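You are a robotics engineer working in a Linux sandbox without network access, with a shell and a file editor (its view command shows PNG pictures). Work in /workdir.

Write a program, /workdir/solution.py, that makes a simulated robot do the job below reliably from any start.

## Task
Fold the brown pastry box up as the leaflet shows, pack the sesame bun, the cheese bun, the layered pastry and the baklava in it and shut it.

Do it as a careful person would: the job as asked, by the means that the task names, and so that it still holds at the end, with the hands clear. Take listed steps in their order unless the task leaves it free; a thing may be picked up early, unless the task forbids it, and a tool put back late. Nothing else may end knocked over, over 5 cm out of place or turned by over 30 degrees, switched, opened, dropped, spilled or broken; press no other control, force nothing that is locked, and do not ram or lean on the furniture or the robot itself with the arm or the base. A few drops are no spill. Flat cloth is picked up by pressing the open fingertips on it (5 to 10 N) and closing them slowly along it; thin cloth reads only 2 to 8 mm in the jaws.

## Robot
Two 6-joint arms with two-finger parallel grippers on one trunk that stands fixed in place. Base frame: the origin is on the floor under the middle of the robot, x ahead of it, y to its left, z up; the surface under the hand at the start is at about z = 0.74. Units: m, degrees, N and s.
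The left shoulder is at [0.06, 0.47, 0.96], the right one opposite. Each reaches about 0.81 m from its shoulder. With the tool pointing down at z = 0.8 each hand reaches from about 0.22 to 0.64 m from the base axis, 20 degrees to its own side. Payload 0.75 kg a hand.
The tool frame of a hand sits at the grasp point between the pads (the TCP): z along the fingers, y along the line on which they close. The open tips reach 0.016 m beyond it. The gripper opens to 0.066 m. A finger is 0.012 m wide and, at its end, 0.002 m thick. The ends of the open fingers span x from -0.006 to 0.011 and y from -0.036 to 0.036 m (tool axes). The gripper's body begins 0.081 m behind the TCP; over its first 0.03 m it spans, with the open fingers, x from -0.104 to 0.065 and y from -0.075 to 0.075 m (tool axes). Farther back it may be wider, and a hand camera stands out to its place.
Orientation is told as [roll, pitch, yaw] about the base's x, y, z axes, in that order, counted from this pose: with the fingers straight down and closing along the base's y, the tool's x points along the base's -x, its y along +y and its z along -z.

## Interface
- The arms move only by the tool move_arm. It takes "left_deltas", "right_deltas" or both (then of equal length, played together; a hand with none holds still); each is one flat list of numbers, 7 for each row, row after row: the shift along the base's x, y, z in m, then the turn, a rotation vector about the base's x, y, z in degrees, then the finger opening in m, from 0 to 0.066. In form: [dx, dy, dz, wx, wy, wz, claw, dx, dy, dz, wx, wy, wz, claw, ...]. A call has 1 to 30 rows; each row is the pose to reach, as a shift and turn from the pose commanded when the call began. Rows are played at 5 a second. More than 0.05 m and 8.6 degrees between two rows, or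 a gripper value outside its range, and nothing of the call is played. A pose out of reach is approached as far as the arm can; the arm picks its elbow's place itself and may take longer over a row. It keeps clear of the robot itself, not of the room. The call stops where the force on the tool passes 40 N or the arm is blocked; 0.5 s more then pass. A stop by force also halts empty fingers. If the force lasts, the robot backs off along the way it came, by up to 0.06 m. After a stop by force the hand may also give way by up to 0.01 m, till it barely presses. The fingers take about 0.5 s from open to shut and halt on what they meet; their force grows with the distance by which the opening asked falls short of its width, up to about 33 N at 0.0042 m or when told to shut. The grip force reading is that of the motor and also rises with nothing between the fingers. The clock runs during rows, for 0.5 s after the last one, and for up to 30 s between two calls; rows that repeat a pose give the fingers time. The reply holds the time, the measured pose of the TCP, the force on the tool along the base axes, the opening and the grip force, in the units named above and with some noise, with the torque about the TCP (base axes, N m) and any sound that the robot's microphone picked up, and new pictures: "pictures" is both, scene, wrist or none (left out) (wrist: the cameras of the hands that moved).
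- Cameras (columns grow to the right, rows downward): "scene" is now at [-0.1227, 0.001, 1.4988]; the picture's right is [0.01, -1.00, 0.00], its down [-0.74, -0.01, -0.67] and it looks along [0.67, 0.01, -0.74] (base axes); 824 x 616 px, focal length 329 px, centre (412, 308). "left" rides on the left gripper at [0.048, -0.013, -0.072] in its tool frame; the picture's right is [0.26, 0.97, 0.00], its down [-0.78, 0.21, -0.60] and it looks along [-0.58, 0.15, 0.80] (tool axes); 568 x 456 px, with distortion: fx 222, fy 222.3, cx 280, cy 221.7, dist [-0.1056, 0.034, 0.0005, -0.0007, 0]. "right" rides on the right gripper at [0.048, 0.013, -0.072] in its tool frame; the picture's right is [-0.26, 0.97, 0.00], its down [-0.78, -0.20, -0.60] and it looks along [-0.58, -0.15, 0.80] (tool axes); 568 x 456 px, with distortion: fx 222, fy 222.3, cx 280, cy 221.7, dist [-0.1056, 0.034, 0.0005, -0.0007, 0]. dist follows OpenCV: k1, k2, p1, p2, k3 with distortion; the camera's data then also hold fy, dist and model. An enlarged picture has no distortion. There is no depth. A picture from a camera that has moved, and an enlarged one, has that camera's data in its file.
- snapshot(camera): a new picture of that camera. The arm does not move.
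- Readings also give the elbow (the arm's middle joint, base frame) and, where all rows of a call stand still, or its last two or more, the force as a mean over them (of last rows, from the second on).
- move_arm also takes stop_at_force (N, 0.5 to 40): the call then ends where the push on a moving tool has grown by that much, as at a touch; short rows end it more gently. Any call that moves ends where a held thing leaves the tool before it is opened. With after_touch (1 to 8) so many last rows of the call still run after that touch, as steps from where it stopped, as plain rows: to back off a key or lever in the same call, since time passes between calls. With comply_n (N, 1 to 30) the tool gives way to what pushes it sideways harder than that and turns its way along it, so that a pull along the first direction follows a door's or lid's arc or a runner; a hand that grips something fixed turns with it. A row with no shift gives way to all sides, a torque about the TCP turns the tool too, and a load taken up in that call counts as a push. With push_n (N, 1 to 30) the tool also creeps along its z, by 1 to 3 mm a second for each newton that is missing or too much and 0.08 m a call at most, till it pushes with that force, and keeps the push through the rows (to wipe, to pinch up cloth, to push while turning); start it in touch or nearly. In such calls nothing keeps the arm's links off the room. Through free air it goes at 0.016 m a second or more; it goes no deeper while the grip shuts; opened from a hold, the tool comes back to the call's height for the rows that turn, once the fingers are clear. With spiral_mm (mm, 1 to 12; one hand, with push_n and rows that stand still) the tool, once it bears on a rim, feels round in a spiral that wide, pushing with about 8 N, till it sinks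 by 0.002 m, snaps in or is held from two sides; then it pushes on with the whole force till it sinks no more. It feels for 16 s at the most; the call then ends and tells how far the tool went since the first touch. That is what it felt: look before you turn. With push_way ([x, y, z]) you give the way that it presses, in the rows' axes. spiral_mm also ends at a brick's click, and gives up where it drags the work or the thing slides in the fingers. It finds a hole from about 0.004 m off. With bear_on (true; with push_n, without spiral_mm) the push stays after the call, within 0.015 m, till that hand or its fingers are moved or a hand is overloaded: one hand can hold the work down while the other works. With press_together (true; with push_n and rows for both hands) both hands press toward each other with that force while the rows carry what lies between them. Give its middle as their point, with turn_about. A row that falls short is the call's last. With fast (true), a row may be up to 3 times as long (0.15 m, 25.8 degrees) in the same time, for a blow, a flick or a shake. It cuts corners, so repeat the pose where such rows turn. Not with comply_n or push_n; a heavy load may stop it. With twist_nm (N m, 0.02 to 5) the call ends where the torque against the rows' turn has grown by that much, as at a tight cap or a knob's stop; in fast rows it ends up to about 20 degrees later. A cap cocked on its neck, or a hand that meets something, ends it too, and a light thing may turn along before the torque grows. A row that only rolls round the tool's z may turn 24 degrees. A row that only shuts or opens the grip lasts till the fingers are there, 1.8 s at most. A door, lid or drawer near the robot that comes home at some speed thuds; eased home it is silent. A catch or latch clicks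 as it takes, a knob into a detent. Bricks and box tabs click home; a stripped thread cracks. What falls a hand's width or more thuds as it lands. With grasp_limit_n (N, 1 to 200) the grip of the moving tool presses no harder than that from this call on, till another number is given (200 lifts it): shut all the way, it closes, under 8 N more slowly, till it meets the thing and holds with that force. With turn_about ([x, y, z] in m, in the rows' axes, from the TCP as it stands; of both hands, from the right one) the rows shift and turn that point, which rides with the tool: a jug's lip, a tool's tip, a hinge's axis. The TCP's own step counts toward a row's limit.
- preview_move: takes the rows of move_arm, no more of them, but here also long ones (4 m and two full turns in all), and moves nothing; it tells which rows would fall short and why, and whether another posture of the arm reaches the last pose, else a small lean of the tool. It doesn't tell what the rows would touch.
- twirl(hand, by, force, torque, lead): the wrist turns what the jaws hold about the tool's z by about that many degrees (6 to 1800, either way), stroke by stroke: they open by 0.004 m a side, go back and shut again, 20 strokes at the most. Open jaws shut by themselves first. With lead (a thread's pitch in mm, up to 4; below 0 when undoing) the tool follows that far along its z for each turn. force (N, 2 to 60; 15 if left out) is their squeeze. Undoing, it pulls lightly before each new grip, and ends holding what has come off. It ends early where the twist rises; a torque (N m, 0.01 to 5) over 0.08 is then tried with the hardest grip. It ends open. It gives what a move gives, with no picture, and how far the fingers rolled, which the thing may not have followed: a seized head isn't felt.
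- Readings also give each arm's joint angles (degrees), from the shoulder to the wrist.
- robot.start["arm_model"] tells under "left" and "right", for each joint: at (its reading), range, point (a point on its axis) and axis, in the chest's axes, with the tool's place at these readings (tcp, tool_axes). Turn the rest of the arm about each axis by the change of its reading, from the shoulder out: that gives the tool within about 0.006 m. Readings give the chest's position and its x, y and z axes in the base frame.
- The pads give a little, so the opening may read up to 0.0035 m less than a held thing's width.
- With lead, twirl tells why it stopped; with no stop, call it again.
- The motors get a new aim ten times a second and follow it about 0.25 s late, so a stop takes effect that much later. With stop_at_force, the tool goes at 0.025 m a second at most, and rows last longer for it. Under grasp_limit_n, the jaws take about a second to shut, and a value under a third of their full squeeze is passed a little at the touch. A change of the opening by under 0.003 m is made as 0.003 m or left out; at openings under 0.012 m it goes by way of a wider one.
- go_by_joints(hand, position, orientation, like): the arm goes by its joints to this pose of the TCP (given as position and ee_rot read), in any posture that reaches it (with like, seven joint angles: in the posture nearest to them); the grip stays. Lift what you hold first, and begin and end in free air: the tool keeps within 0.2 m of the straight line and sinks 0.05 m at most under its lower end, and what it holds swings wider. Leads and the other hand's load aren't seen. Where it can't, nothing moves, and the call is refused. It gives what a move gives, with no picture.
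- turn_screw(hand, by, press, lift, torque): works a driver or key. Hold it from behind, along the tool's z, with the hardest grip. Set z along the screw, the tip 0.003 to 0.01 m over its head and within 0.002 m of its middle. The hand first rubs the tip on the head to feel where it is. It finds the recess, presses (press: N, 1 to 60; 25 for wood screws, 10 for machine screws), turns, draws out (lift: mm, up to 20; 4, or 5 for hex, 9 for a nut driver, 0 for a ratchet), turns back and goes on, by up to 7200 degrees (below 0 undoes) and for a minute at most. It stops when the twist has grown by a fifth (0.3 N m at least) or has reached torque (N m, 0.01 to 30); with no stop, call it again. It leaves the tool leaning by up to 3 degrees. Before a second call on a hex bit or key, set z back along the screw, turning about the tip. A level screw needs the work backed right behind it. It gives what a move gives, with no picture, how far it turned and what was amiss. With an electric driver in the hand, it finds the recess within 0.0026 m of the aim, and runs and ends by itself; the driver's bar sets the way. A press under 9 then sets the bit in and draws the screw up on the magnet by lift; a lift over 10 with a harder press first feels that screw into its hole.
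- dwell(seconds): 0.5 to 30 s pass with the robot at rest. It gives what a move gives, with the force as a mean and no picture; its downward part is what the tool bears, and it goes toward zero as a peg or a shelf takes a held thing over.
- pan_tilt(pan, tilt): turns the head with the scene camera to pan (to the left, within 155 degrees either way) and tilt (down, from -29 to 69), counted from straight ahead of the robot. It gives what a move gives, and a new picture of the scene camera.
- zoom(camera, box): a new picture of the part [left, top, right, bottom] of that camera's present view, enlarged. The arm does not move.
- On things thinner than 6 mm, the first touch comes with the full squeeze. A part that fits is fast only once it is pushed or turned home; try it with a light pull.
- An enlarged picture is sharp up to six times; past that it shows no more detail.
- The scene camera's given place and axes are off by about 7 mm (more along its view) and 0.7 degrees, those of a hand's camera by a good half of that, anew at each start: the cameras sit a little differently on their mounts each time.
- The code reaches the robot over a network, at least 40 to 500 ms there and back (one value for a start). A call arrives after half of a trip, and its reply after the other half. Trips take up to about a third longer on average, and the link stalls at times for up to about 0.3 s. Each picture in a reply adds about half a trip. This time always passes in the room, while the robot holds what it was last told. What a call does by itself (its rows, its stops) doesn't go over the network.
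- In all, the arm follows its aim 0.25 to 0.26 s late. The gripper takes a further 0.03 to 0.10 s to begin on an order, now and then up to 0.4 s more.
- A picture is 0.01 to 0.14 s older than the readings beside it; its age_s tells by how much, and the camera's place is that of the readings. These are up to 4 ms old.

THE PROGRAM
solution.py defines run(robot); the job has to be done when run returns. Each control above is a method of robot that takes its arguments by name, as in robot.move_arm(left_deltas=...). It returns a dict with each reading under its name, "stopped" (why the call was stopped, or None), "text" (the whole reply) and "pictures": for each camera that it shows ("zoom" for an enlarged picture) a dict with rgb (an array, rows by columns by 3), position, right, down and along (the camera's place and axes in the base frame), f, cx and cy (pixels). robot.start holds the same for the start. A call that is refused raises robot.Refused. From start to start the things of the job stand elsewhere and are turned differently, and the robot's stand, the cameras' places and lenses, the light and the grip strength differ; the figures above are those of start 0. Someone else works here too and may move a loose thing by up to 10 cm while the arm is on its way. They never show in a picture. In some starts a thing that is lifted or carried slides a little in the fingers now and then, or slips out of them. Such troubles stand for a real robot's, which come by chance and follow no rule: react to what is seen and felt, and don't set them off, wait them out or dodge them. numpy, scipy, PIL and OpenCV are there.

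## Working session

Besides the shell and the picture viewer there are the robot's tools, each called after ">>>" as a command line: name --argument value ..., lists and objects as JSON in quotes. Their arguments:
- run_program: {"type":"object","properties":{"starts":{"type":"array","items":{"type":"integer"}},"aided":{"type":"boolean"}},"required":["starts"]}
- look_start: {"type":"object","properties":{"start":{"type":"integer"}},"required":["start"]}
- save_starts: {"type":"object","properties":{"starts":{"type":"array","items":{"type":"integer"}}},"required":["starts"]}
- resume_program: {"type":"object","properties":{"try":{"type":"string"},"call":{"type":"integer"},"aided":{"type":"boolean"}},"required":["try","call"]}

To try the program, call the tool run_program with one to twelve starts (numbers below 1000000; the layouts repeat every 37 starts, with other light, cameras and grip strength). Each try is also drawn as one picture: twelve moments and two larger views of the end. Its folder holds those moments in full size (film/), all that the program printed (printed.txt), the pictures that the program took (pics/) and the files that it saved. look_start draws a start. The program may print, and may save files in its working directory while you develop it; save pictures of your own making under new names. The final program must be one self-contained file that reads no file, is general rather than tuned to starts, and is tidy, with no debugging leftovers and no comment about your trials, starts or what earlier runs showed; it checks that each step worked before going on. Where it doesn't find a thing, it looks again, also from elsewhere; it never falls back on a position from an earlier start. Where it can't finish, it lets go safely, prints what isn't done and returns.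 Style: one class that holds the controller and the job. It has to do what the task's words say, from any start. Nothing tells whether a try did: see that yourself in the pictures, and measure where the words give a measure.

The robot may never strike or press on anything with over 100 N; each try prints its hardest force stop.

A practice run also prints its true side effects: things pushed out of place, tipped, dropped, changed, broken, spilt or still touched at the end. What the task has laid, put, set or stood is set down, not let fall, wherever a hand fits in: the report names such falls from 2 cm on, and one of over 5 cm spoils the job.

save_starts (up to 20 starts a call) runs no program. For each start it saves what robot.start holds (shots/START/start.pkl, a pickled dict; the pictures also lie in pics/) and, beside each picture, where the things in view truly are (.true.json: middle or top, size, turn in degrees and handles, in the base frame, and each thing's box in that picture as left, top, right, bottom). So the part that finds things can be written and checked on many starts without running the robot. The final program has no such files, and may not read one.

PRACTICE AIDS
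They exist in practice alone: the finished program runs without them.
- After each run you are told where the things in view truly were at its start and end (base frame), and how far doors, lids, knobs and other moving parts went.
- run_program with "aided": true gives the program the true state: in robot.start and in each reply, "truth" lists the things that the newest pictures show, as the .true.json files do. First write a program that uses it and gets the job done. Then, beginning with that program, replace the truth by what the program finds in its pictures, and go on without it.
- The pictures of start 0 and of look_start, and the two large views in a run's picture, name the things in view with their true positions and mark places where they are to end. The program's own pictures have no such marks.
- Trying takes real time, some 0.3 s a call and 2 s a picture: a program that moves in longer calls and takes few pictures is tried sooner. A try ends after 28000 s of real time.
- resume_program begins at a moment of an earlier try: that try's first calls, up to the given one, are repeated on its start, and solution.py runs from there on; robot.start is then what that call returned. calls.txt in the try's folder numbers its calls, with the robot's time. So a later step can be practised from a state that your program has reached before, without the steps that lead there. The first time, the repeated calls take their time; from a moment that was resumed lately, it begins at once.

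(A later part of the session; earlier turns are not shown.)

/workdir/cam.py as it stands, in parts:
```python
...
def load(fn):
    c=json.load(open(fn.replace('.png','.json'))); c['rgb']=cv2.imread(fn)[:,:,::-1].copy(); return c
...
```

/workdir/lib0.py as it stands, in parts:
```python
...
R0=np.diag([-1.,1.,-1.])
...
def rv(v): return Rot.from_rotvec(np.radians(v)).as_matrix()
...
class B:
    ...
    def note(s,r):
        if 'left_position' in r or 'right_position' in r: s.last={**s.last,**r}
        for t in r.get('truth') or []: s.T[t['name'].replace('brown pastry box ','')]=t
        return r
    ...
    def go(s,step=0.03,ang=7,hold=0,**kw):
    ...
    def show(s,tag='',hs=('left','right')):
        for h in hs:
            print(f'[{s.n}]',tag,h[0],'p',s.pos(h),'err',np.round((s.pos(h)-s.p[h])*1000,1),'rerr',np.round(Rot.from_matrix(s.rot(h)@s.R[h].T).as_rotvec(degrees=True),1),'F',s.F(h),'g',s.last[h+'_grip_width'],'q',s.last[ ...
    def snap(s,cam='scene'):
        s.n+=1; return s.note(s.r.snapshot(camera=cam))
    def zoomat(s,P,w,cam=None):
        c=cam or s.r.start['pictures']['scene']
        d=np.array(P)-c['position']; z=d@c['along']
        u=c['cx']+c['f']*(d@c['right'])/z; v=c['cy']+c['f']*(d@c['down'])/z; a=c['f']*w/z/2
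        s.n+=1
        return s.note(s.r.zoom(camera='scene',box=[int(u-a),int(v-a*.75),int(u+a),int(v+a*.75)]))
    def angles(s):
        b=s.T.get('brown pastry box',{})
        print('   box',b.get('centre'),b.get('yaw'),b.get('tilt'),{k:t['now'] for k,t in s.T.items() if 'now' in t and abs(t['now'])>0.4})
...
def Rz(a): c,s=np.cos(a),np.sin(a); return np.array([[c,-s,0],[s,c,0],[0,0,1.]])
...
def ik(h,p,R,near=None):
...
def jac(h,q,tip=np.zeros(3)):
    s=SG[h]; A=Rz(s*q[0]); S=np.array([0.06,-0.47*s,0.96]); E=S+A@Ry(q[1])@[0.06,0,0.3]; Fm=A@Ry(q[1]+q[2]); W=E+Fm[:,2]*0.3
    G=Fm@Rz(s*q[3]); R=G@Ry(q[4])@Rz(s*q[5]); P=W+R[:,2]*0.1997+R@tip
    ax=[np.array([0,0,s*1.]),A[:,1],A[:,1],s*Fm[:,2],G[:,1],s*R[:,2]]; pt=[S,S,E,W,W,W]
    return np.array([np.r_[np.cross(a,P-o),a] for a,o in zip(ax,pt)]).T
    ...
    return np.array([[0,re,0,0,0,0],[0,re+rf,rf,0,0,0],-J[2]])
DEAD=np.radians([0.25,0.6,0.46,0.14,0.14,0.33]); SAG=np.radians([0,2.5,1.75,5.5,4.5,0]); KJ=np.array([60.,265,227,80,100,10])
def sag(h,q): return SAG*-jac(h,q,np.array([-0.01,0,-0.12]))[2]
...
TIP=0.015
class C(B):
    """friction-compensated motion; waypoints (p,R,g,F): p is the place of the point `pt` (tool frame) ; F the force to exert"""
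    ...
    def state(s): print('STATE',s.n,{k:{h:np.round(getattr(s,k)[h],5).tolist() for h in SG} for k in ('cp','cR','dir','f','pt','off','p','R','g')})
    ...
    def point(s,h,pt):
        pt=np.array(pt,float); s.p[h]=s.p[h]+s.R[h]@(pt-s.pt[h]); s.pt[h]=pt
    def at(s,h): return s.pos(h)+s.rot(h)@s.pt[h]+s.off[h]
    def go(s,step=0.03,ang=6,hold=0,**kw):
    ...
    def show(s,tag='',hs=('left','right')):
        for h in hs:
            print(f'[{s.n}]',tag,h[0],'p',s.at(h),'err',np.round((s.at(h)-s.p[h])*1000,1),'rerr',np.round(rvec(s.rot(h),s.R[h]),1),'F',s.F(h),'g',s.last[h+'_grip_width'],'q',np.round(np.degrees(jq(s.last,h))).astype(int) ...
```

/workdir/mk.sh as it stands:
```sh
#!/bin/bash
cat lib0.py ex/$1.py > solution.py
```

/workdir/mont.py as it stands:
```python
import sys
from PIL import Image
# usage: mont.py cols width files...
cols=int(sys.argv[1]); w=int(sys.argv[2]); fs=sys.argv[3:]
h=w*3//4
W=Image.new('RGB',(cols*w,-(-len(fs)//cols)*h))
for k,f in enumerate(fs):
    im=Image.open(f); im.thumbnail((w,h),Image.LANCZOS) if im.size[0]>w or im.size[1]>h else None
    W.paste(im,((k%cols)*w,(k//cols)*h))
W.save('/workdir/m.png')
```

```bash
cd /workdir; head -24 runs/007_start0/printed.txt; python3 - <<'E'
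from lib0 import *
import pickle
from PIL import Image
log,pics=pickle.load(open('runs/007_start0/log.pkl','rb'))
X=[];Y=[]
for i in range(0,len(log),7):
    G=log[i:i+7]; h=G[0][0]
    qr=np.array([ik(h,l[4],l[5],l[6]) for l in G]); qc=np.array([ik(h,l[2],l[3],q) for l,q in zip(G,qr)])
    tau=np.array([jac(h,q).T@np.r_[l[7],l[8]] for l,q in zip(G,qr)])
    X.append((qr-qc)-(qr-qc).mean(0));Y.append(tau-tau.mean(0))
    if i in(0,56): 
        for l in G: print(l[1],l[4],l[7])
X=np.vstack(X);Y=np.vstack(Y)
print([(round(np.polyfit(X[:,j],Y[:,j],1)[0],1),round(np.corrcoef(X[:,j],Y[:,j])[0,1],2)) for j in range(6)])
W=Image.new('RGB',(568*3,456*2))
for k,i in enumerate([0,1,2,6,16,17]): W.paste(Image.fromarray(pics[i][2]['rgb']),((k%3)*568,(k//3)*456))
W.save('m.png')
E
```

```text
[3] hi l p [0.3995 0.1545 0.8491] err [ 0.5  0.5 -1.9] rerr [ 0.1 -0.  -0.1] F [-2.   1.6  0.4] g 0.066 q [43 28 88  0 64 43]
[4] lo l p [0.3999 0.1553 0.7701] err [ 0.9  1.3 -0.9] rerr [-0.2 -0.3 -0.3] F [ 1.1 -0.4  1.6] g 0.0 q [43 36 92  0 52 42]
[5] touch l p [0.3972 0.1585 0.7423] err [-1.8  4.5  1.3] rerr [ 0.5  0.4 -0.3] F [-4.8  4.  21.1] g 0.0 q [43 39 92  0 49 43]
[15] hi l p [0.4014 0.1545 0.85  ] err [ 2.4  0.5 -1. ] rerr [-0.1 -0.3 -0.3] F [ 1.5 -0.7 -1. ] g 0.066 q [ 43  28  88   0  64 133]
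[16] lo l p [0.4007 0.1557 0.7704] err [ 1.7  1.7 -0.6] rerr [ 0.  -0.2  0.1] F [ 0.3 -0.1  1.2] g 0.0 q [ 43  36  91   0  52 133]
[17] touch l p [0.3971 0.1593 0.7422] err [-1.9  5.3  1.2] rerr [0.6 0.4 0.1] F [-5.1  4.7 20.2] g 0.0 q [ 43  39  92   0  49 133]
[28] hi l p [0.4009 0.1544 0.8503] err [ 1.9  0.4 -0.7] rerr [-0.  -0.   0.1] F [ 0.8 -0.3 -1. ] g 0.066 q [ 43  28  88   0  64 -47]
[29] lo l p [0.4004 0.1546 0.769 ] err [ 1.4  0.6 -2. ] rerr [-0.2  0.1 -0.2] F [ 0.9 -0.4  1.8] g 0.0 q [ 43  36  91   0  53 -48]
[30] touch l p [0.3975 0.1581 0.7425] err [-1.5  4.1  1.5] rerr [ 0.2  0.5 -0.2] F [-4.5  3.5 22.7] g 0.0 q [ 43  39  92   0  49 -48]
[41] hi l p [0.3993 0.1646 0.8486] err [ 0.3  0.6 -2.4] rerr [ 0.3 -0.  -0.1] F [ 3.5 -1.8 -1.4] g 0.0657 q [ 30  20 108  39  43  93]
[42] lo l p [0.3987 0.1646 0.7693] err [-0.3  0.6 -1.7] rerr [ 0.1 -0.3 -0.5] F [0.4 0.  1.8] g 0.0 q [ 30  30 110  51  34  78]
[43] touch l p [0.3988 0.1638 0.7426] err [-0.2 -0.2  1.6] rerr [-0.3  0.  -0.2] F [-7.4  8.3 20.4] g 0.0 q [ 30  35 110  56  32  72]
[54] hi l p [0.3697 0.1845 0.8477] err [ 0.7  0.5 -3.3] rerr [ 0.1  0.4 -0.2] F [ 3.7 -4.1 -2.2] g 0.0657 q [ 50  34  82 -16  84 -35]
[55] lo l p [0.37   0.1841 0.769 ] err [ 1.   0.1 -2. ] rerr [-0.1 -0.1 -0.3] F [0.9 0.  1.3] g 0.0 q [ 51  42  84 -16  74 -32]
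[56] touch l p [0.368  0.1866 0.7463] err [-1.   2.6  5.3] rerr [ 0.8  0.3 -0.3] F [-8.   8.3 24.2] g 0.0 q [ 51  45  84 -17  72 -31]
[66] hi l p [0.4393 0.1338 0.8514] err [ 0.3 -0.2  0.4] rerr [-0.1  0.  -0.3] F [-0.1  0.4  1.1] g 0.0657 q [ 51  26  98 -36  42  75]
[67] lo l p [0.4393 0.1343 0.77  ] err [ 0.3  0.3 -1. ] rerr [ 0.  -0.  -0.3] F [ 0.4 -0.9  0.9] g 0.0 q [ 51  35 100 -46  33  87]
[68] touch l p [0.4405 0.1341 0.7482] err [1.5 0.1 7.2] rerr [ 0.2 -0.9 -0.1] F [-9.9  8.9 24. ] g 0.0 q [ 51  38 100 -51  31  93]
[78] hi l p [0.3998 0.1836 0.8512] err [ 0.8 -0.4  0.2] rerr [-0.3 -0.4 -0.5] F [-3.7  2.  -0.3] g 0.066 q [35 36 76 11 84 31]
[79] lo l p [0.4002 0.1852 0.7688] err [ 1.2  1.2 -2.2] rerr [-0.  -0.1 -0. ] F [ 1.2 -0.4  0. ] g 0.0 q [35 44 79 12 74 30]
[80] touch l p [0.3975 0.1869 0.7436] err [-1.5  2.9  2.6] rerr [-0.2  0.7 -0. ] F [-7.   5.5 20.2] g 0.0 q [34 47 80 12 71 29]
[90] hi l p [0.3989 0.084  0.8491] err [-0.1 -0.  -1.9] rerr [ 0.3 -0.4 -0.4] F [ 3.5 -2.8 -1.3] g 0.0657 q [ 46  21 110  23  15  70]
[91] lo l p [0.3985 0.0843 0.7686] err [-0.5  0.3 -2.4] rerr [ 0.3 -0.3 -0.4] F [-1.4  0.9  2. ] g 0.0 q [ 46  32 111  79   6  14]
[92] touch l p [0.3992 0.0829 0.7436] err [ 0.2 -1.1  2.6] rerr [-0.3 -0.3 -0.2] F [-6.9  8.1 18.8] g 0.0 q [ 46  36 111 116   7 -23]
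touch [0.3973 0.1584 0.7573] [-4.13  4.4  20.25]
[0, 0, -20] [0.3975 0.1585 0.7573] [-4.12  4.92 29.7 ]
[3, 0, -20] [0.3976 0.1584 0.7573] [-7.45  4.18 30.51]
[-3, 0, -20] [0.3976 0.1585 0.7573] [-2.97  5.77 33.93]
[0, 3, -20] [0.3977 0.1584 0.7573] [-4.33  1.56 34.19]
[0, -3, -20] [0.3977 0.1584 0.7572] [-5.67  8.4  31.4 ]
[0, 0, -8] [0.3976 0.1581 0.7573] [-6.27  6.42 21.79]
touch [0.3685 0.0599 0.7625] [ -5.56 -10.2   19.91]
[0, 0, -20] [0.3686 0.0601 0.7623] [-4.38 -8.14 29.34]
[3, 0, -20] [0.3687 0.06   0.7623] [-8.8  -9.13 28.69]
[-3, 0, -20] [0.3685 0.0602 0.7624] [-2.19 -9.53 28.16]
[0, 3, -20] [0.3687 0.0603 0.7623] [-2.3  -9.09 30.78]
[0, -3, -20] [0.3688 0.0602 0.7623] [-4.87 -5.86 31.03]
[0, 0, -8] [0.3687 0.0604 0.7626] [ -5.78 -10.44  20.8 ]
[(np.float64(68.4), np.float64(0.98)), (np.float64(225.6), np.float64(0.96)), (np.float64(172.8), np.float64(0.89)), (np.float64(18.5), np.float64(0.52)), (np.float64(91.4), np.float64(0.84)), (np.float64(0.5), np.float64(0.12))]
```

View /workdir/m.png

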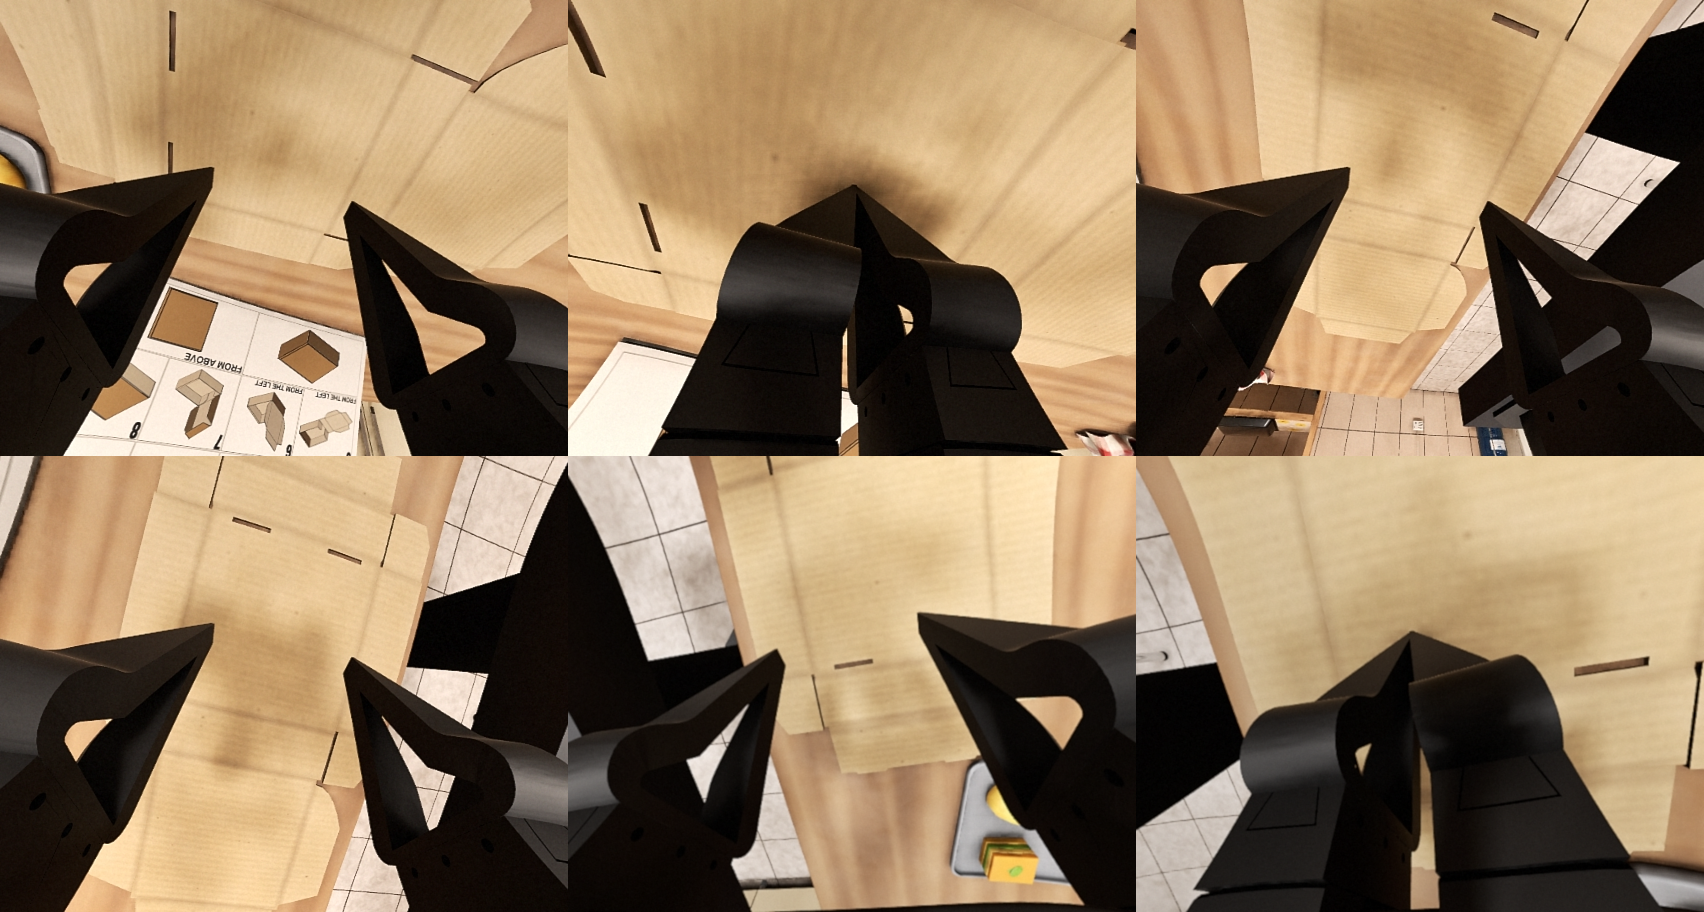

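```bash
cd /workdir
sed -i 's/KJ=np.array(\[60.,265,227,80,100,10\])/KJ=np.array([70.,250,200,60,90,10])/' lib0.py
cat > ex/a6.py <<'E'
def run(robot):
    b=C(robot)
    Rl=rv([0,8,0])@rv([-15,0,0])@rv([0,0,90])@R0; Rr=rv([30,0,0])@rv([0,0,-90])@R0
    b.point('left',[0.002,-0.033,TIP]); b.point('right',[0.002,0,TIP])
    b.go(left=([0.555,0.19,0.80],Rl,0.066),right=([0.39,0.06,0.80],Rr,0.066),hold=1); b.show()
    b.go(left=([0.555,0.19,0.741],None,None,[0,0,-2]),right=([0.39,0.06,0.743],None,None,[0,0,-10]),hold=2,step=0.015); b.show()
    b.snap('left')
    b.go(left=([0.539,0.19,0.741],None,None,[0,0,-1]),hold=2,step=0.004); b.show('',['left'])
    b.go(left=([0.539,0.19,0.741],None,None,[-4,0,-1]),hold=2,step=0.004,pictures='wrist'); b.show('',['left']); b.angles()
    for a,r,f in [(5,0.054,4),(10,0.054,4),(20,0.053,3),(35,0.048,0),(60,0.04,0),(90,0.04,0),(110,0.04,0),(130,0.04,0)]:
        t=np.radians(a)
        b.go(left=([0.4855+r*np.cos(t),0.19,0.7415+r*np.sin(t)],None,None,[-f,0,0]),hold=2,step=0.005,pictures='wrist'); b.show(str(a),['left']); b.angles()
    b.go(left=(b.p['left']+[0.01,0,0.07],),hold=2,step=0.01)
    b.zoomat([0.45,0.12,0.77],0.3); b.angles()
    b.note(robot.dwell(seconds=10))
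    b.zoomat([0.45,0.12,0.77],0.3); b.angles()
E
./mk.sh a6
```

```text
(no output)
```

>>> run_program --starts '[0]' --aided true

```text
start 0: the program ran to its end; ended at 35 s after 17 calls; force stops 0; side effects: pastry box is still touched; picture: runs/008_start0/film.png
truly, at the start (base frame, m): brown pastry box middle [0.399, 0.134, 0.741], turned 0.0 degrees; sesame bun middle [0.601, -0.232, 0.759], turned 80.0 degrees; brown pastry box inside top [0.399, 0.135, 0.743], turned 0.0 degrees; cheese bun middle [0.514, -0.133, 0.759], turned 80.0 degrees; layered pastry middle [0.616, -0.151, 0.757], turned 80.0 degrees; baklava middle [0.499, -0.214, 0.756], turned 80.0 degrees; brown pastry box left side middle [0.286, 0.133, 0.741], turned to 0.0 degrees (shut 90.0, open 0.0); brown pastry box inner wall middle [0.401, -0.044, 0.741], turned to -0.0 degrees (shut 90.0, open 0.0); brown pastry box left front ear middle [0.287, 0.015, 0.741], turned to -0.0 degrees (shut 90.0, open 0.0); brown pastry box wall top middle [0.401, -0.014, 0.741], turned to -0.0 degrees (shut 90.0, open 0.0); brown pastry box front wall middle [0.4, 0.015, 0.741], turned to -0.0 degrees (shut 90.0, open 0.0); brown pastry box left back ear middle [0.286, 0.25, 0.741], turned to 0.0 degrees (shut 90.0, open 0.0); pastry pan middle [0.558, -0.183, 0.744], turned 80.0 degrees; brown pastry box back wall middle [0.399, 0.252, 0.741], turned to -0.0 degrees (shut 90.0, open 0.0); brown pastry box right front ear middle [0.513, 0.017, 0.741], turned to -0.0 degrees (shut 90.0, open 0.0); brown pastry box right side middle [0.513, 0.135, 0.741], turned to 0.0 degrees (shut 90.0, open 0.0)
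truly, at the end (base frame, m): brown pastry box middle [0.401, 0.142, 0.741], turned 2.0 degrees; sesame bun middle [0.601, -0.232, 0.759], turned 80.0 degrees; brown pastry box inside top [0.401, 0.144, 0.743], turned 2.0 degrees; cheese bun middle [0.514, -0.133, 0.759], turned 80.0 degrees; layered pastry middle [0.616, -0.151, 0.757], turned 80.0 degrees; baklava middle [0.499, -0.214, 0.756], turned 80.0 degrees; brown pastry box front wall middle [0.404, 0.024, 0.742], turned to 0.0 degrees (shut 90.0, open 0.0); brown pastry box wall top middle [0.405, -0.006, 0.742], turned to -0.0 degrees (shut 90.0, open 0.0); brown pastry box inner wall middle [0.406, -0.035, 0.742], turned to -0.0 degrees (shut 90.0, open 0.0); brown pastry box left front ear middle [0.291, 0.022, 0.742], turned to 0.0 degrees (shut 90.0, open 0.0); brown pastry box left side middle [0.288, 0.139, 0.742], turned to 0.0 degrees (shut 90.0, open 0.0); brown pastry box right front ear middle [0.517, 0.028, 0.742], turned to 0.0 degrees (shut 90.0, open 0.0); brown pastry box back wall middle [0.397, 0.26, 0.742], turned to -0.0 degrees (shut 90.0, open 0.0); brown pastry box right side middle [0.514, 0.145, 0.742], turned to 1.0 degrees (shut 90.0, open 0.0); brown pastry box right back ear middle [0.51, 0.263, 0.742], turned to 0.0 degrees (shut 90.0, open 0.0); brown pastry box left back ear middle [0.284, 0.257, 0.742], turned to 0.0 degrees (shut 90.0, open 0.0)
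truly, parts that move: brown pastry box left side turns from 90 (shut) to 0 (open) degrees: 0 at the start, 0 to 0 on the way, 0 at the end; brown pastry box inner wall turns from 90 (shut) to 0 (open) degrees: -0 at the start, -0 to -0 on the way, -0 at the end; brown pastry box left front ear turns from 90 (shut) to 0 (open) degrees: -0 at the start, -0 to -0 on the way, 0 at the end; brown pastry box wall top turns from 90 (shut) to 0 (open) degrees: -0 at the start, -0 to -0 on the way, -0 at the end; brown pastry box front wall turns from 90 (shut) to 0 (open) degrees: -0 at the start, -0 to -0 on the way, 0 at the end; brown pastry box left back ear turns from 90 (shut) to 0 (open) degrees: 0 at the start, 0 to 0 on the way, 0 at the end; brown pastry box back wall turns from 90 (shut) to 0 (open) degrees: -0 at the start, -0 to -0 on the way, -0 at the end; brown pastry box right front ear turns from 90 (shut) to 0 (open) degrees: -0 at the start, -0 to -0 on the way, 0 at the end
[1]  l p [0.5573 0.1905 0.8002] err [2.3 0.5 0.2] rerr [-0.2 -0.4 -0.3] F [-5.6  3.2  0.5] g 0.066 q [ 24  47  64  18  70 108]
[1]  r p [0.3889 0.0604 0.7994] err [-1.1  0.4 -0.6] rerr [ 0.2 -0.1  0.3] F [-3.3 -5.3  1.2] g 0.066 q [ 52  48  67  27  43 125]
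[2]  l p [0.5552 0.1934 0.739 ] err [ 0.2  3.4 -2. ] rerr [0.2 0.  0.2] F [0.  1.1 5.7] g 0.0657 q [ 24  53  66  19  64 106]
[2]  r p [0.3897 0.0625 0.7518] err [-0.3  2.5  8.8] rerr [0.6 0.  0.3] F [ -6.  -11.6  22.4] g 0.066 q [ 52  54  67  30  39 121]
[4]  l p [0.5417 0.1938 0.7392] err [ 2.7  3.8 -1.8] rerr [ 0.1 -0.3  0.1] F [ 7.4 -2.1  0.3] g 0.066 q [ 25  50  71  20  60 106]
[5]  l p [0.539  0.193  0.7392] err [ 0.   3.  -1.8] rerr [ 0.2 -0.1 -0.1] F [ 8.2  0.1 -0.2] g 0.066 q [ 25  50  72  19  60 106]
   box [0.402, 0.14, 0.741] 0.0 0 {}
[6] 5 l p [0.5378 0.1948 0.7394] err [-1.5  4.8 -6.8] rerr [ 0.4  0.4 -0.2] F [ 8.5  1.  -3.2] g 0.066 q [ 25  50  72  19  61 106]
   box [0.401, 0.14, 0.742] 1.0 0 {}
[7] 10 l p [0.5264 0.1824 0.7431] err [-12.3  -7.6  -7.7] rerr [ 0.4  1.1 -1.6] F [ 5.1 -2.7 -2.5] g 0.066 q [ 26  49  72  19  62 106]
   box [0.4, 0.141, 0.741] 2.0 0 {'right side': 1.0}
[8] 20 l p [0.5251 0.1825 0.7525] err [-10.2  -7.5  -7.1] rerr [ 0.3  1.2 -1.6] F [ 4.5 -2.1 -3.1] g 0.066 q [ 26  48  72  19  63 106]
   box [0.4, 0.142, 0.741] 2.0 0 {'right side': 1.0}
[9] 35 l p [0.5217 0.1864 0.7648] err [-3.1 -3.6 -4.3] rerr [ 0.2  0.1 -0.6] F [ 5.5 -2.  -2.6] g 0.066 q [ 26  45  76  19  61 107]
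   box [0.4, 0.142, 0.741] 2.0 0 {'right side': 1.0}
[10] 60 l p [0.5052 0.1907 0.7719] err [-0.3  0.7 -4.3] rerr [ 0.4 -0.1 -0.2] F [ 5.4 -2.2 -2.3] g 0.066 q [ 27  42  82  20  59 107]
   box [0.4, 0.142, 0.741] 2.0 0 {'right side': 1.0}
[11] 90 l p [0.4852 0.1902 0.7777] err [-0.3  0.2 -3.8] rerr [ 0.4 -0.1 -0.3] F [ 4.9 -2.  -2. ] g 0.066 q [ 28  38  87  20  57 107]
   box [0.4, 0.142, 0.741] 2.0 0 {'right side': 1.0}
[12] 110 l p [0.4716 0.1902 0.7756] err [-0.2  0.2 -3.5] rerr [ 0.4 -0.2 -0.1] F [ 5.3 -1.9 -0.8] g 0.066 q [ 29  36  91  21  54 107]
   box [0.4, 0.142, 0.741] 2.0 0 {'right side': 1.0}
[13] 130 l p [0.4591 0.1907 0.7685] err [-0.7  0.7 -3.7] rerr [-0.1  0.  -0. ] F [ 3.8 -2.  -2.3] g 0.066 q [ 29  36  94  22  52 106]
   box [0.401, 0.142, 0.741] 2.0 0 {'right side': 1.0}
   box [0.401, 0.142, 0.741] 2.0 0 {'right side': 1.0}
   box [0.401, 0.142, 0.741] 2.0 0 {'right side': 1.0}
```

```bash
cd /workdir/runs/008_start0/pics; python3 /workdir/mont.py 2 568 $(ls *left.png | sed -n '2,5p')
```

```text
(no output)
```

View /workdir/m.png

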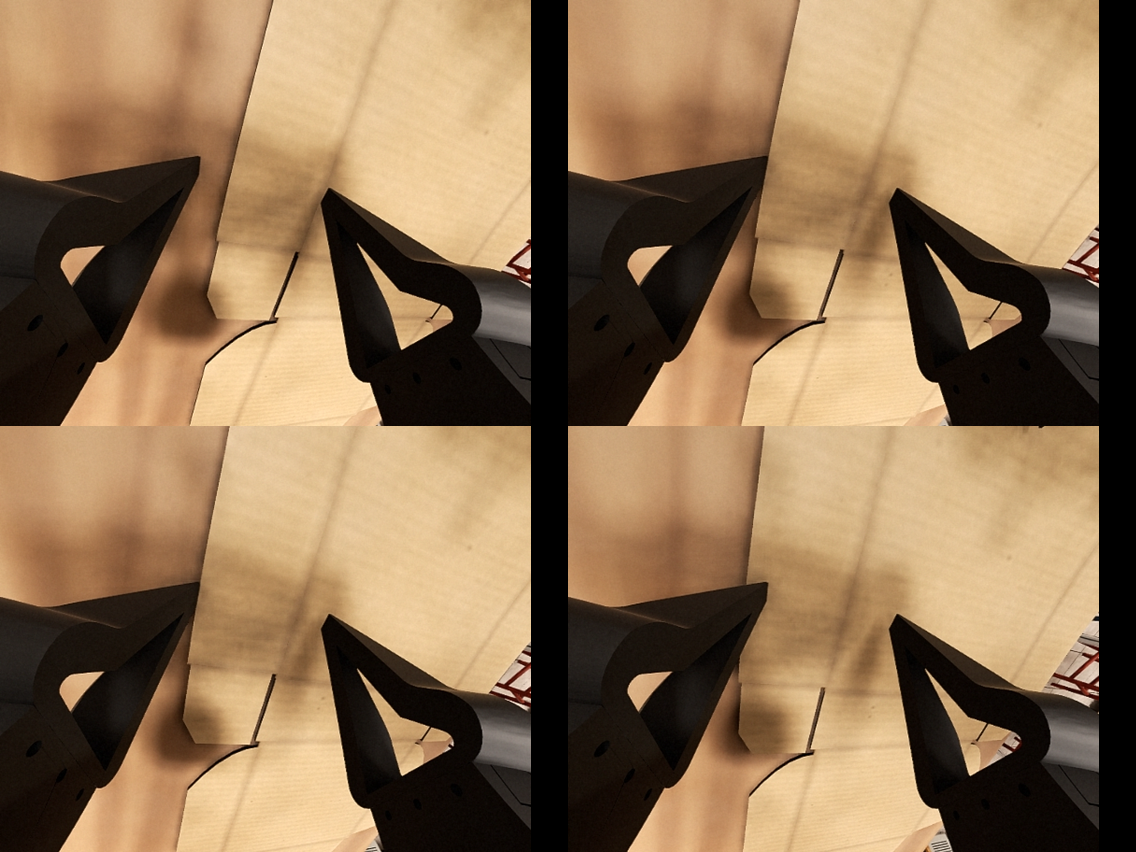

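```bash
cd /workdir; cat >> lib0.py <<'E'
class D(C):
    def box(s):
        T=s.T; b=T['brown pastry box']; c=np.array(b['centre']); yaw=np.radians(b['yaw'])
        s.c=np.array([c[0],c[1],0.74]); s.A=Rz(yaw); s.yaw=b['yaw']
    def W(s,x,y,z=0): return s.c+s.A@[x,y,z]
    def touch(s,h,P,z,f=0,deep=0.004):
        """lower onto a surface at height z above P, learn the height error, then press with f"""
        P=np.array([P[0],P[1],z]); s.go(**{h:(P+[0,0,0.012],None,None,[0,0,0])},step=0.02)
        for k in range(5):
            s.go(**{h:(P-[0,0,deep*k-0.002],)},step=0.006,hold=1)
            e=s.at(h)[2]-s.p[h][2]
            if e>0.0025: break
        d=z-s.at(h)[2]; s.off[h]=s.off[h]+[0,0,d]; s.p[h]=s.p[h]+[0,0,d]
        s.go(**{h:(s.at(h),None,None,[0,0,-f])},hold=1); s.show('touch k=%d off=%.1f'%(k,s.off[h][2]*1000),[h])
E
cat > ex/a7.py <<'E'
def run(robot):
    b=D(robot); b.box()
    Rr=rv([28,0,0])@rv([0,0,-90])@R0
    b.point('left',[0.002,-0.033,TIP]); b.point('right',[0.008,0,TIP])
    b.go(left=(b.W(0.155,0.03,0.08),rv([-15,0,0])@rv([0,0,90])@R0,0.066),right=(b.W(0,-0.055,0.05),Rr,0.066),hold=1); b.show()
    b.touch('right',b.W(0,-0.055),0.743,22)
    for lean,f in [(8,8),(20,5),(20,9),(30,9),(20,14)]:
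        b.snap(); b.box(); b.angles(); print('TRY',lean,f)
        Rl=b.A@rv([0,lean,0])@rv([-20,0,0])@rv([0,0,90])@R0; y=0.05
        b.go(left=(b.W(0.152,y,0.03),Rl,0.066,[0,0,0]))
        b.touch('left',b.W(0.152,y),0.74,1.5)
        b.go(left=[(b.W(0.139,y),),(None,None,None,b.A@[-f,0,-1.5])],hold=2,step=0.004,pictures='wrist'); b.show('',['left']); b.angles()
        e=b.at('left'); b.p['left']=e
        b.go(left=[(e+b.A@[0,0,0.0],None,None,b.A@[-f,0,0.5*f]),(e+b.A@[-0.001,0,0.01],None,None,b.A@[-f,0,0.4*f])],hold=1,step=0.005,pictures='wrist'); b.show('',['left']); b.angles()
        if b.T['right side']['now']>6: break
        b.go(left=(b.W(0.152,y,0.03),None,None,[0,0,0]))
    for a,r in [(30,0.048),(60,0.04),(90,0.04),(110,0.04),(130,0.04)]:
        t=np.radians(a)
        b.go(left=(b.W(0.0865+r*np.cos(t),y,0.0015+r*np.sin(t)),None,None,[0,0,0]),hold=2,step=0.005,pictures='wrist'); b.show(str(a),['left']); b.angles()
    b.go(left=(b.p['left']+[0.02,0,0.07],),hold=2,step=0.01)
    b.zoomat([0.45,0.12,0.77],0.3); b.angles()
    b.note(robot.dwell(seconds=10))
    b.zoomat([0.45,0.12,0.77],0.3); b.angles()
E
./mk.sh a7
```

```text
(no output)
```

>>> run_program --starts '[0]' --aided true

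```text
start 0: the program ran to its end; ended at 81 s after 61 calls; force stops 0; side effects: pastry box is still touched; picture: runs/009_start0/film.png
truly, at the start (base frame, m): brown pastry box middle [0.399, 0.134, 0.741], turned 0.0 degrees; sesame bun middle [0.601, -0.232, 0.759], turned 80.0 degrees; brown pastry box inside top [0.399, 0.135, 0.743], turned 0.0 degrees; cheese bun middle [0.514, -0.133, 0.759], turned 80.0 degrees; layered pastry middle [0.616, -0.151, 0.757], turned 80.0 degrees; baklava middle [0.499, -0.214, 0.756], turned 80.0 degrees; brown pastry box left side middle [0.286, 0.133, 0.741], turned to 0.0 degrees (shut 90.0, open 0.0); brown pastry box inner wall middle [0.401, -0.044, 0.741], turned to -0.0 degrees (shut 90.0, open 0.0); brown pastry box left front ear middle [0.287, 0.015, 0.741], turned to -0.0 degrees (shut 90.0, open 0.0); brown pastry box wall top middle [0.401, -0.014, 0.741], turned to -0.0 degrees (shut 90.0, open 0.0); brown pastry box front wall middle [0.4, 0.015, 0.741], turned to -0.0 degrees (shut 90.0, open 0.0); brown pastry box left back ear middle [0.286, 0.25, 0.741], turned to 0.0 degrees (shut 90.0, open 0.0); pastry pan middle [0.558, -0.183, 0.744], turned 80.0 degrees; brown pastry box back wall middle [0.399, 0.252, 0.741], turned to -0.0 degrees (shut 90.0, open 0.0); brown pastry box right front ear middle [0.513, 0.017, 0.741], turned to -0.0 degrees (shut 90.0, open 0.0); brown pastry box right side middle [0.513, 0.135, 0.741], turned to 0.0 degrees (shut 90.0, open 0.0)
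truly, at the end (base frame, m): brown pastry box middle [0.39, 0.14, 0.741], turned 5.0 degrees; sesame bun middle [0.601, -0.232, 0.759], turned 80.0 degrees; brown pastry box inside top [0.389, 0.141, 0.743], turned 5.0 degrees; cheese bun middle [0.514, -0.133, 0.759], turned 80.0 degrees; layered pastry middle [0.616, -0.151, 0.757], turned 80.0 degrees; baklava middle [0.499, -0.214, 0.756], turned 80.0 degrees; brown pastry box front wall middle [0.401, 0.022, 0.742], turned to 0.0 degrees (shut 90.0, open 0.0); brown pastry box wall top middle [0.403, -0.008, 0.742], turned to -0.0 degrees (shut 90.0, open 0.0); brown pastry box inner wall middle [0.406, -0.037, 0.742], turned to -0.0 degrees (shut 90.0, open 0.0); brown pastry box left front ear middle [0.288, 0.012, 0.742], turned to 0.0 degrees (shut 90.0, open 0.0); brown pastry box right front ear middle [0.513, 0.033, 0.742], turned to -0.0 degrees (shut 90.0, open 0.0); brown pastry box left side middle [0.277, 0.129, 0.742], turned to 0.0 degrees (shut 90.0, open 0.0); brown pastry box right side middle [0.502, 0.15, 0.742], turned to 0.4 degrees (shut 90.0, open 0.0); brown pastry box right back ear middle [0.491, 0.267, 0.742], turned to 0.0 degrees (shut 90.0, open 0.0); brown pastry box back wall middle [0.379, 0.257, 0.742], turned to 0.0 degrees (shut 90.0, open 0.0); brown pastry box left back ear middle [0.266, 0.246, 0.742], turned to 0.0 degrees (shut 90.0, open 0.0)
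truly, parts that move: brown pastry box left side turns from 90 (shut) to 0 (open) degrees: 0 at the start, 0 to 0 on the way, 0 at the end; brown pastry box inner wall turns from 90 (shut) to 0 (open) degrees: -0 at the start, -0 to -0 on the way, -0 at the end; brown pastry box left front ear turns from 90 (shut) to 0 (open) degrees: -0 at the start, -0 to -0 on the way, 0 at the end; brown pastry box wall top turns from 90 (shut) to 0 (open) degrees: -0 at the start, -0 to -0 on the way, -0 at the end; brown pastry box front wall turns from 90 (shut) to 0 (open) degrees: -0 at the start, -0 to -0 on the way, 0 at the end; brown pastry box left back ear turns from 90 (shut) to 0 (open) degrees: 0 at the start, 0 to 0 on the way, 0 at the end; brown pastry box back wall turns from 90 (shut) to 0 (open) degrees: -0 at the start, -0 to -0 on the way, 0 at the end; brown pastry box right front ear turns from 90 (shut) to 0 (open) degrees: -0 at the start, -0 to -0 on the way, -0 at the end
478 0.1933 0.7401] err [ 0.1 -0.1  0.1] rerr [-0.1  0.3 -0.2] F [-3.6  1.2 -0.2] g 0.0657 q [ 21  59  56  27  78 108]
[31]  l p [0.5323 0.1942 0.7403] err [-1.9  1.4  0.3] rerr [-0.1  0.1 -0.1] F [7.7 1.9 1.8] g 0.066 q [ 21  55  63  27  74 106]
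   box [0.397, 0.138, 0.741] 2.0 0 {'right side': 0.5}
[32]  l p [0.5101 0.1736 0.7471] err [-21.2 -20.6  -3.2] rerr [-0.1  1.7 -3.3] F [ 5.4 -2.2 -2.7] g 0.066 q [ 24  54  64  28  76 106]
   box [0.395, 0.138, 0.741] 3.0 0 {}
   box [0.395, 0.138, 0.741] 3.0 0 {}
TRY 30 9
[39] touch k=1 off=-0.4 l p [0.5473 0.1953 0.74  ] err [0.6 0.1 0. ] rerr [-0.1 -0.1 -0.2] F [-10.3   3.3   4.3] g 0.0657 q [ 19  68  38  30  94 114]
[40]  l p [0.5303 0.1966 0.74  ] err [-0.9  1.4 -0. ] rerr [ 0.1  0.2 -0.1] F [10.7  0.8  2. ] g 0.066 q [ 20  63  49  30  89 112]
   box [0.395, 0.138, 0.741] 3.0 0 {}
[41]  l p [0.5089 0.1751 0.7483] err [-20.4 -21.5  -1.7] rerr [-0.1  1.6 -3.7] F [ 3.8 -1.6 -1.6] g 0.066 q [ 23  62  50  30  90 112]
   box [0.394, 0.139, 0.741] 4.0 0 {'right side': 0.5}
   box [0.394, 0.139, 0.741] 4.0 0 {'right side': 0.5}
TRY 20 14
[49] touch k=2 off=0.0 l p [0.5442 0.1982 0.7413] err [ 1.4 -1.1  1.3] rerr [-0.1 -0.5 -0.3] F [-1.1 -0.2  0.2] g 0.066 q [ 21  56  60  27  74 108]
[50]  l p [0.5268 0.1999 0.7402] err [-2.3  1.3  0.2] rerr [ 0.1  0.2 -0.2] F [16.3  3.3  3.2] g 0.066 q [ 21  54  67  28  72 107]
   box [0.393, 0.139, 0.741] 4.0 0 {}
[51]  l p [0.4933 0.1682 0.7475] err [-32.6 -31.6  -2.7] rerr [-0.1  2.7 -4.8] F [ 4.3 -2.3 -2.9] g 0.066 q [ 25  52  68  29  74 107]
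   box [0.389, 0.139, 0.741] 5.0 0 {}
[53] 30 l p [0.5179 0.1983 0.761 ] err [-0.4  0.5 -4.5] rerr [0.1 0.1 0.1] F [ 5.1 -2.7 -1.1] g 0.066 q [ 22  50  70  28  72 108]
   box [0.389, 0.139, 0.741] 5.0 0 {}
[54] 60 l p [0.4965 0.1967 0.7714] err [-0.2  0.4 -4.7] rerr [ 0.2  0.1 -0. ] F [ 5.5 -2.5 -1.7] g 0.066 q [ 23  45  77  29  69 107]
   box [0.39, 0.14, 0.741] 5.0 0 {}
[55] 90 l p [0.4765 0.1948 0.7777] err [-0.3 -0.1 -3.8] rerr [ 0.2 -0.   0. ] F [ 5.  -2.2 -2.7] g 0.066 q [ 24  41  83  29  67 107]
   box [0.39, 0.14, 0.741] 5.0 0 {}
[56] 110 l p [0.4624 0.1941 0.7759] err [-0.8  0.1 -3.2] rerr [ 0.2 -0.1 -0. ] F [ 5.1 -2.6 -2.1] g 0.066 q [ 24  39  87  30  64 106]
   box [0.39, 0.14, 0.741] 5.0 0 {}
[57] 130 l p [0.4508 0.1939 0.7686] err [-0.3  0.7 -3.5] rerr [ 0.2 -0.1  0.1] F [ 4.9 -2.6 -1.8] g 0.066 q [ 25  38  90  31  62 106]
   box [0.39, 0.14, 0.741] 5.0 0 {}
   box [0.39, 0.14, 0.741] 5.0 0 {}
   box [0.39, 0.14, 0.741] 5.0 0 {}
```

```bash
cd /workdir/runs/009_start0; head -24 printed.txt; cd pics; ls; python3 /workdir/mont.py 3 568 $(ls *left.png | sed -n '2,3p;6,9p')
```

```text
[1]  l p [0.5548 0.1641 0.82  ] err [ 0.8  0.1 -0. ] rerr [-0.  -0.4 -0.2] F [-4.7  3.2  0.5] g 0.066 q [ 28  42  70  15  61 111]
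[1]  r p [0.398  0.0795 0.7904] err [-1.   0.5  0.4] rerr [ 0.2 -0.3  0.5] F [-3.9 -6.1  1.3] g 0.066 q [ 53  54  58  23  47 129]
[4] touch k=0 off=-12.8 r p [0.4    0.0832 0.7418] err [-0.2 -0.5 -1.2] rerr [ 0.2  0.3 -0.8] F [-0.3 -0.3 19.2] g 0.0654 q [ 53  59  56  24  45 129]
   box [0.401, 0.137, 0.741] 0.0 0 {}
TRY 8 8
[11] touch k=2 off=0.7 l p [0.5574 0.1871 0.7401] err [ 0.1 -0.1  0.1] rerr [ 0.  -0.1  0. ] F [-5.9  1.   3.2] g 0.0657 q [ 23  53  67  25  61 102]
[12]  l p [0.5377 0.1882 0.7401] err [-2.3  1.2  0.1] rerr [ 0.2  0.1 -0.3] F [7.2 1.7 4.6] g 0.066 q [ 24  50  74  25  58 101]
   box [0.401, 0.137, 0.741] 0.0 0 {}
[13]  l p [0.5341 0.1891 0.7456] err [-2.7  0.9 -4.5] rerr [ 0.2  0.2 -0.7] F [10.4  0.7 -5. ] g 0.066 q [ 24  48  75  25  58 101]
   box [0.399, 0.137, 0.741] 1.0 0 {'right side': 5.3}
   box [0.398, 0.137, 0.741] 1.0 0 {'right side': 0.6}
TRY 20 5
[20] touch k=1 off=0.1 l p [0.5514 0.1885 0.7404] err [ 0.5 -0.1  0.4] rerr [-0.1 -0.2 -0.2] F [-8.1  3.7  4.7] g 0.0657 q [ 21  60  53  27  79 108]
[21]  l p [0.5362 0.1915 0.7402] err [0.1 2.1 0.2] rerr [ 0.1 -0.1 -0.1] F [7.7 0.8 3.1] g 0.066 q [ 22  57  60  27  76 106]
   box [0.398, 0.137, 0.741] 1.0 0 {'right side': 0.6}
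[22]  l p [0.5324 0.1927 0.745 ] err [-2.7  1.1 -5.2] rerr [ 0.2  0.3 -0.6] F [ 6.5  1.  -3.7] g 0.066 q [ 22  56  61  27  76 106]
   box [0.397, 0.138, 0.741] 2.0 0 {'right side': 5.0}
   box [0.397, 0.138, 0.741] 2.0 0 {'right side': 0.5}
TRY 20 9
[30] touch k=2 off=0.2 l p [0.5478 0.1933 0.7401] err [ 0.1 -0.1  0.1] rerr [-0.1  0.3 -0.2] F [-3.6  1.2 -0.2] g 0.0657 q [ 21  59  56  27  78 108]
[31]  l p [0.5323 0.1942 0.7403] err [-1.9  1.4  0.3] rerr [-0.1  0.1 -0.1] F [7.7 1.9 1.8] g 0.066 q [ 21  55  63  27  74 106]
   box [0.397, 0.138, 0.741] 2.0 0 {'right side': 0.5}
[32]  l p [0.5101 0.1736 0.7471] err [-21.2 -20.6  -3.2] rerr [-0.1  1.7 -3.3] F [ 5.4 -2.2 -2.7] g 0.066 q [ 24  54  64  28  76 106]
   box [0.395, 0.138, 0.741] 3.0 0 {}
000_left.json
000_left.png
000_right.json
000_right.png
000_scene.json
000_scene.png
006_scene.json
006_scene.png
014_left.json
014_left.png
015_left.json
015_left.png
017_scene.json
017_scene.png
024_left.json
024_left.png
025_left.json
025_left.png
027_scene.json
027_scene.png
035_left.json
035_left.png
036_left.json
036_left.png
038_scene.json
038_scene.png
044_left.json
044_left.png
046_left.json
046_left.png
048_scene.json
048_scene.png
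056_left.json
056_left.png
057_left.json
057_left.png
059_left.json
059_left.png
061_left.json
061_left.png
062_left.json
062_left.png
063_left.json
063_left.png
065_left.json
065_left.png
067_zoom.json
067_zoom.png
070_zoom.json
070_zoom.png
```

View /workdir/m.png

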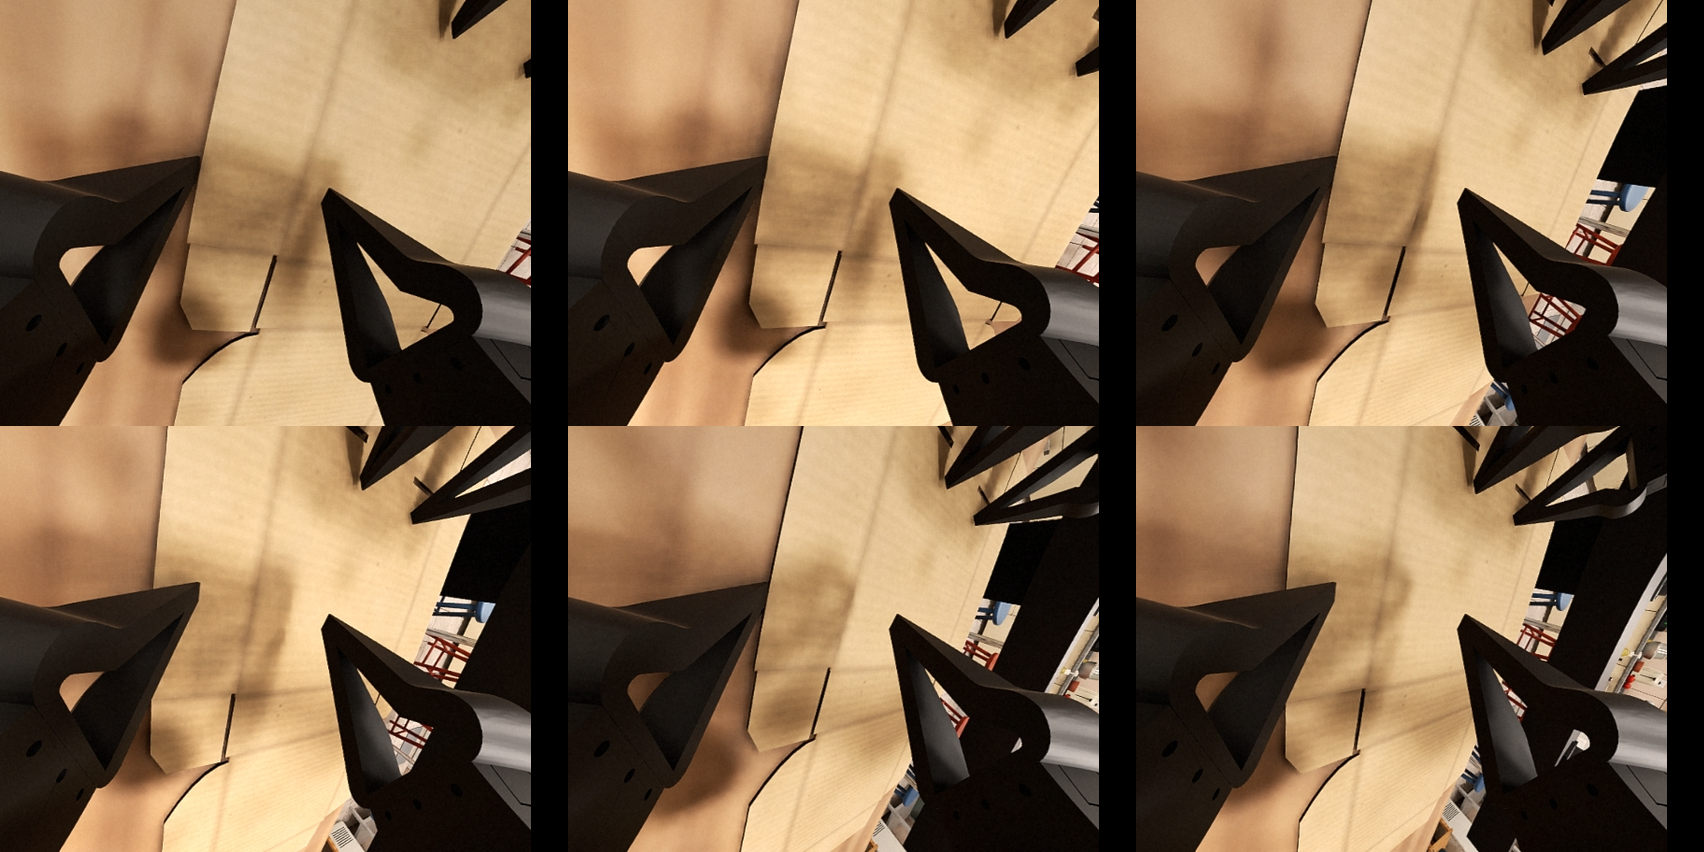

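```bash
cd /workdir; cat > ex/a8.py <<'E'
def run(robot):
    b=D(robot); b.box()
    Rr=rv([28,0,0])@rv([0,0,-90])@R0
    b.point('left',[0.003,-0.033,TIP]); b.point('right',[0.008,0,TIP])
    b.go(left=(b.W(0.155,0.03,0.08),rv([-15,0,0])@rv([0,0,90])@R0,0.066),right=(b.W(0,-0.065,0.05),Rr,0.066),hold=1); b.show()
    b.touch('right',b.W(0,-0.065),0.743,25)
    for lean,f in [(10,6),(15,5),(5,6)]:
        b.snap(); b.box(); b.angles(); print('TRY',lean,f)
        Rl=b.A@rv([0,lean,0])@rv([0,0,0])@rv([0,0,90])@R0; y=0.05
        b.go(left=(b.W(0.152,y,0.03),Rl,0.066,[0,0,0]))
        b.touch('left',b.W(0.152,y),0.74,1.5)
        b.go(left=[(b.W(0.139,y),),(None,None,None,b.A@[-f,0,-1.5])],hold=2,step=0.004); b.show('',['left'])
        e=b.at('left'); b.p['left']=e
        for k in range(1,6):
            t=np.radians(6*k)
            b.go(left=(e+b.A@[0.054*(np.cos(t)-1),0,0.054*np.sin(t)],None,None,b.A@[-f,0,1]),hold=1,step=0.005,pictures='wrist'); b.show('',['left']); b.angles()
            if k>1 and b.T['right side']['now']<2: break
        if b.T['right side']['now']>6: break
        b.go(left=(b.W(0.152,y,0.03),None,None,[0,0,0]))
    b.state()
    def arc(a,r=0.04):
        t=np.radians(a); return b.W(0.0865+r*np.cos(t),y,0.0015+r*np.sin(t))
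    for a in [45,30,20,60,40,90,70,50,110,90,70,130,110,90,70]:
        b.go(left=(arc(a),None,None,[0,0,0]),hold=1,step=0.008,pictures='wrist'); b.show(str(a),['left']); b.angles()
    b.go(left=(b.p['left']+[0.02,0,0.07],),hold=2,step=0.01)
    b.zoomat([0.45,0.12,0.77],0.3); b.angles()
    b.note(robot.dwell(seconds=10))
    b.zoomat([0.45,0.12,0.77],0.3); b.angles()
E
./mk.sh a8
```

```text
(no output)
```

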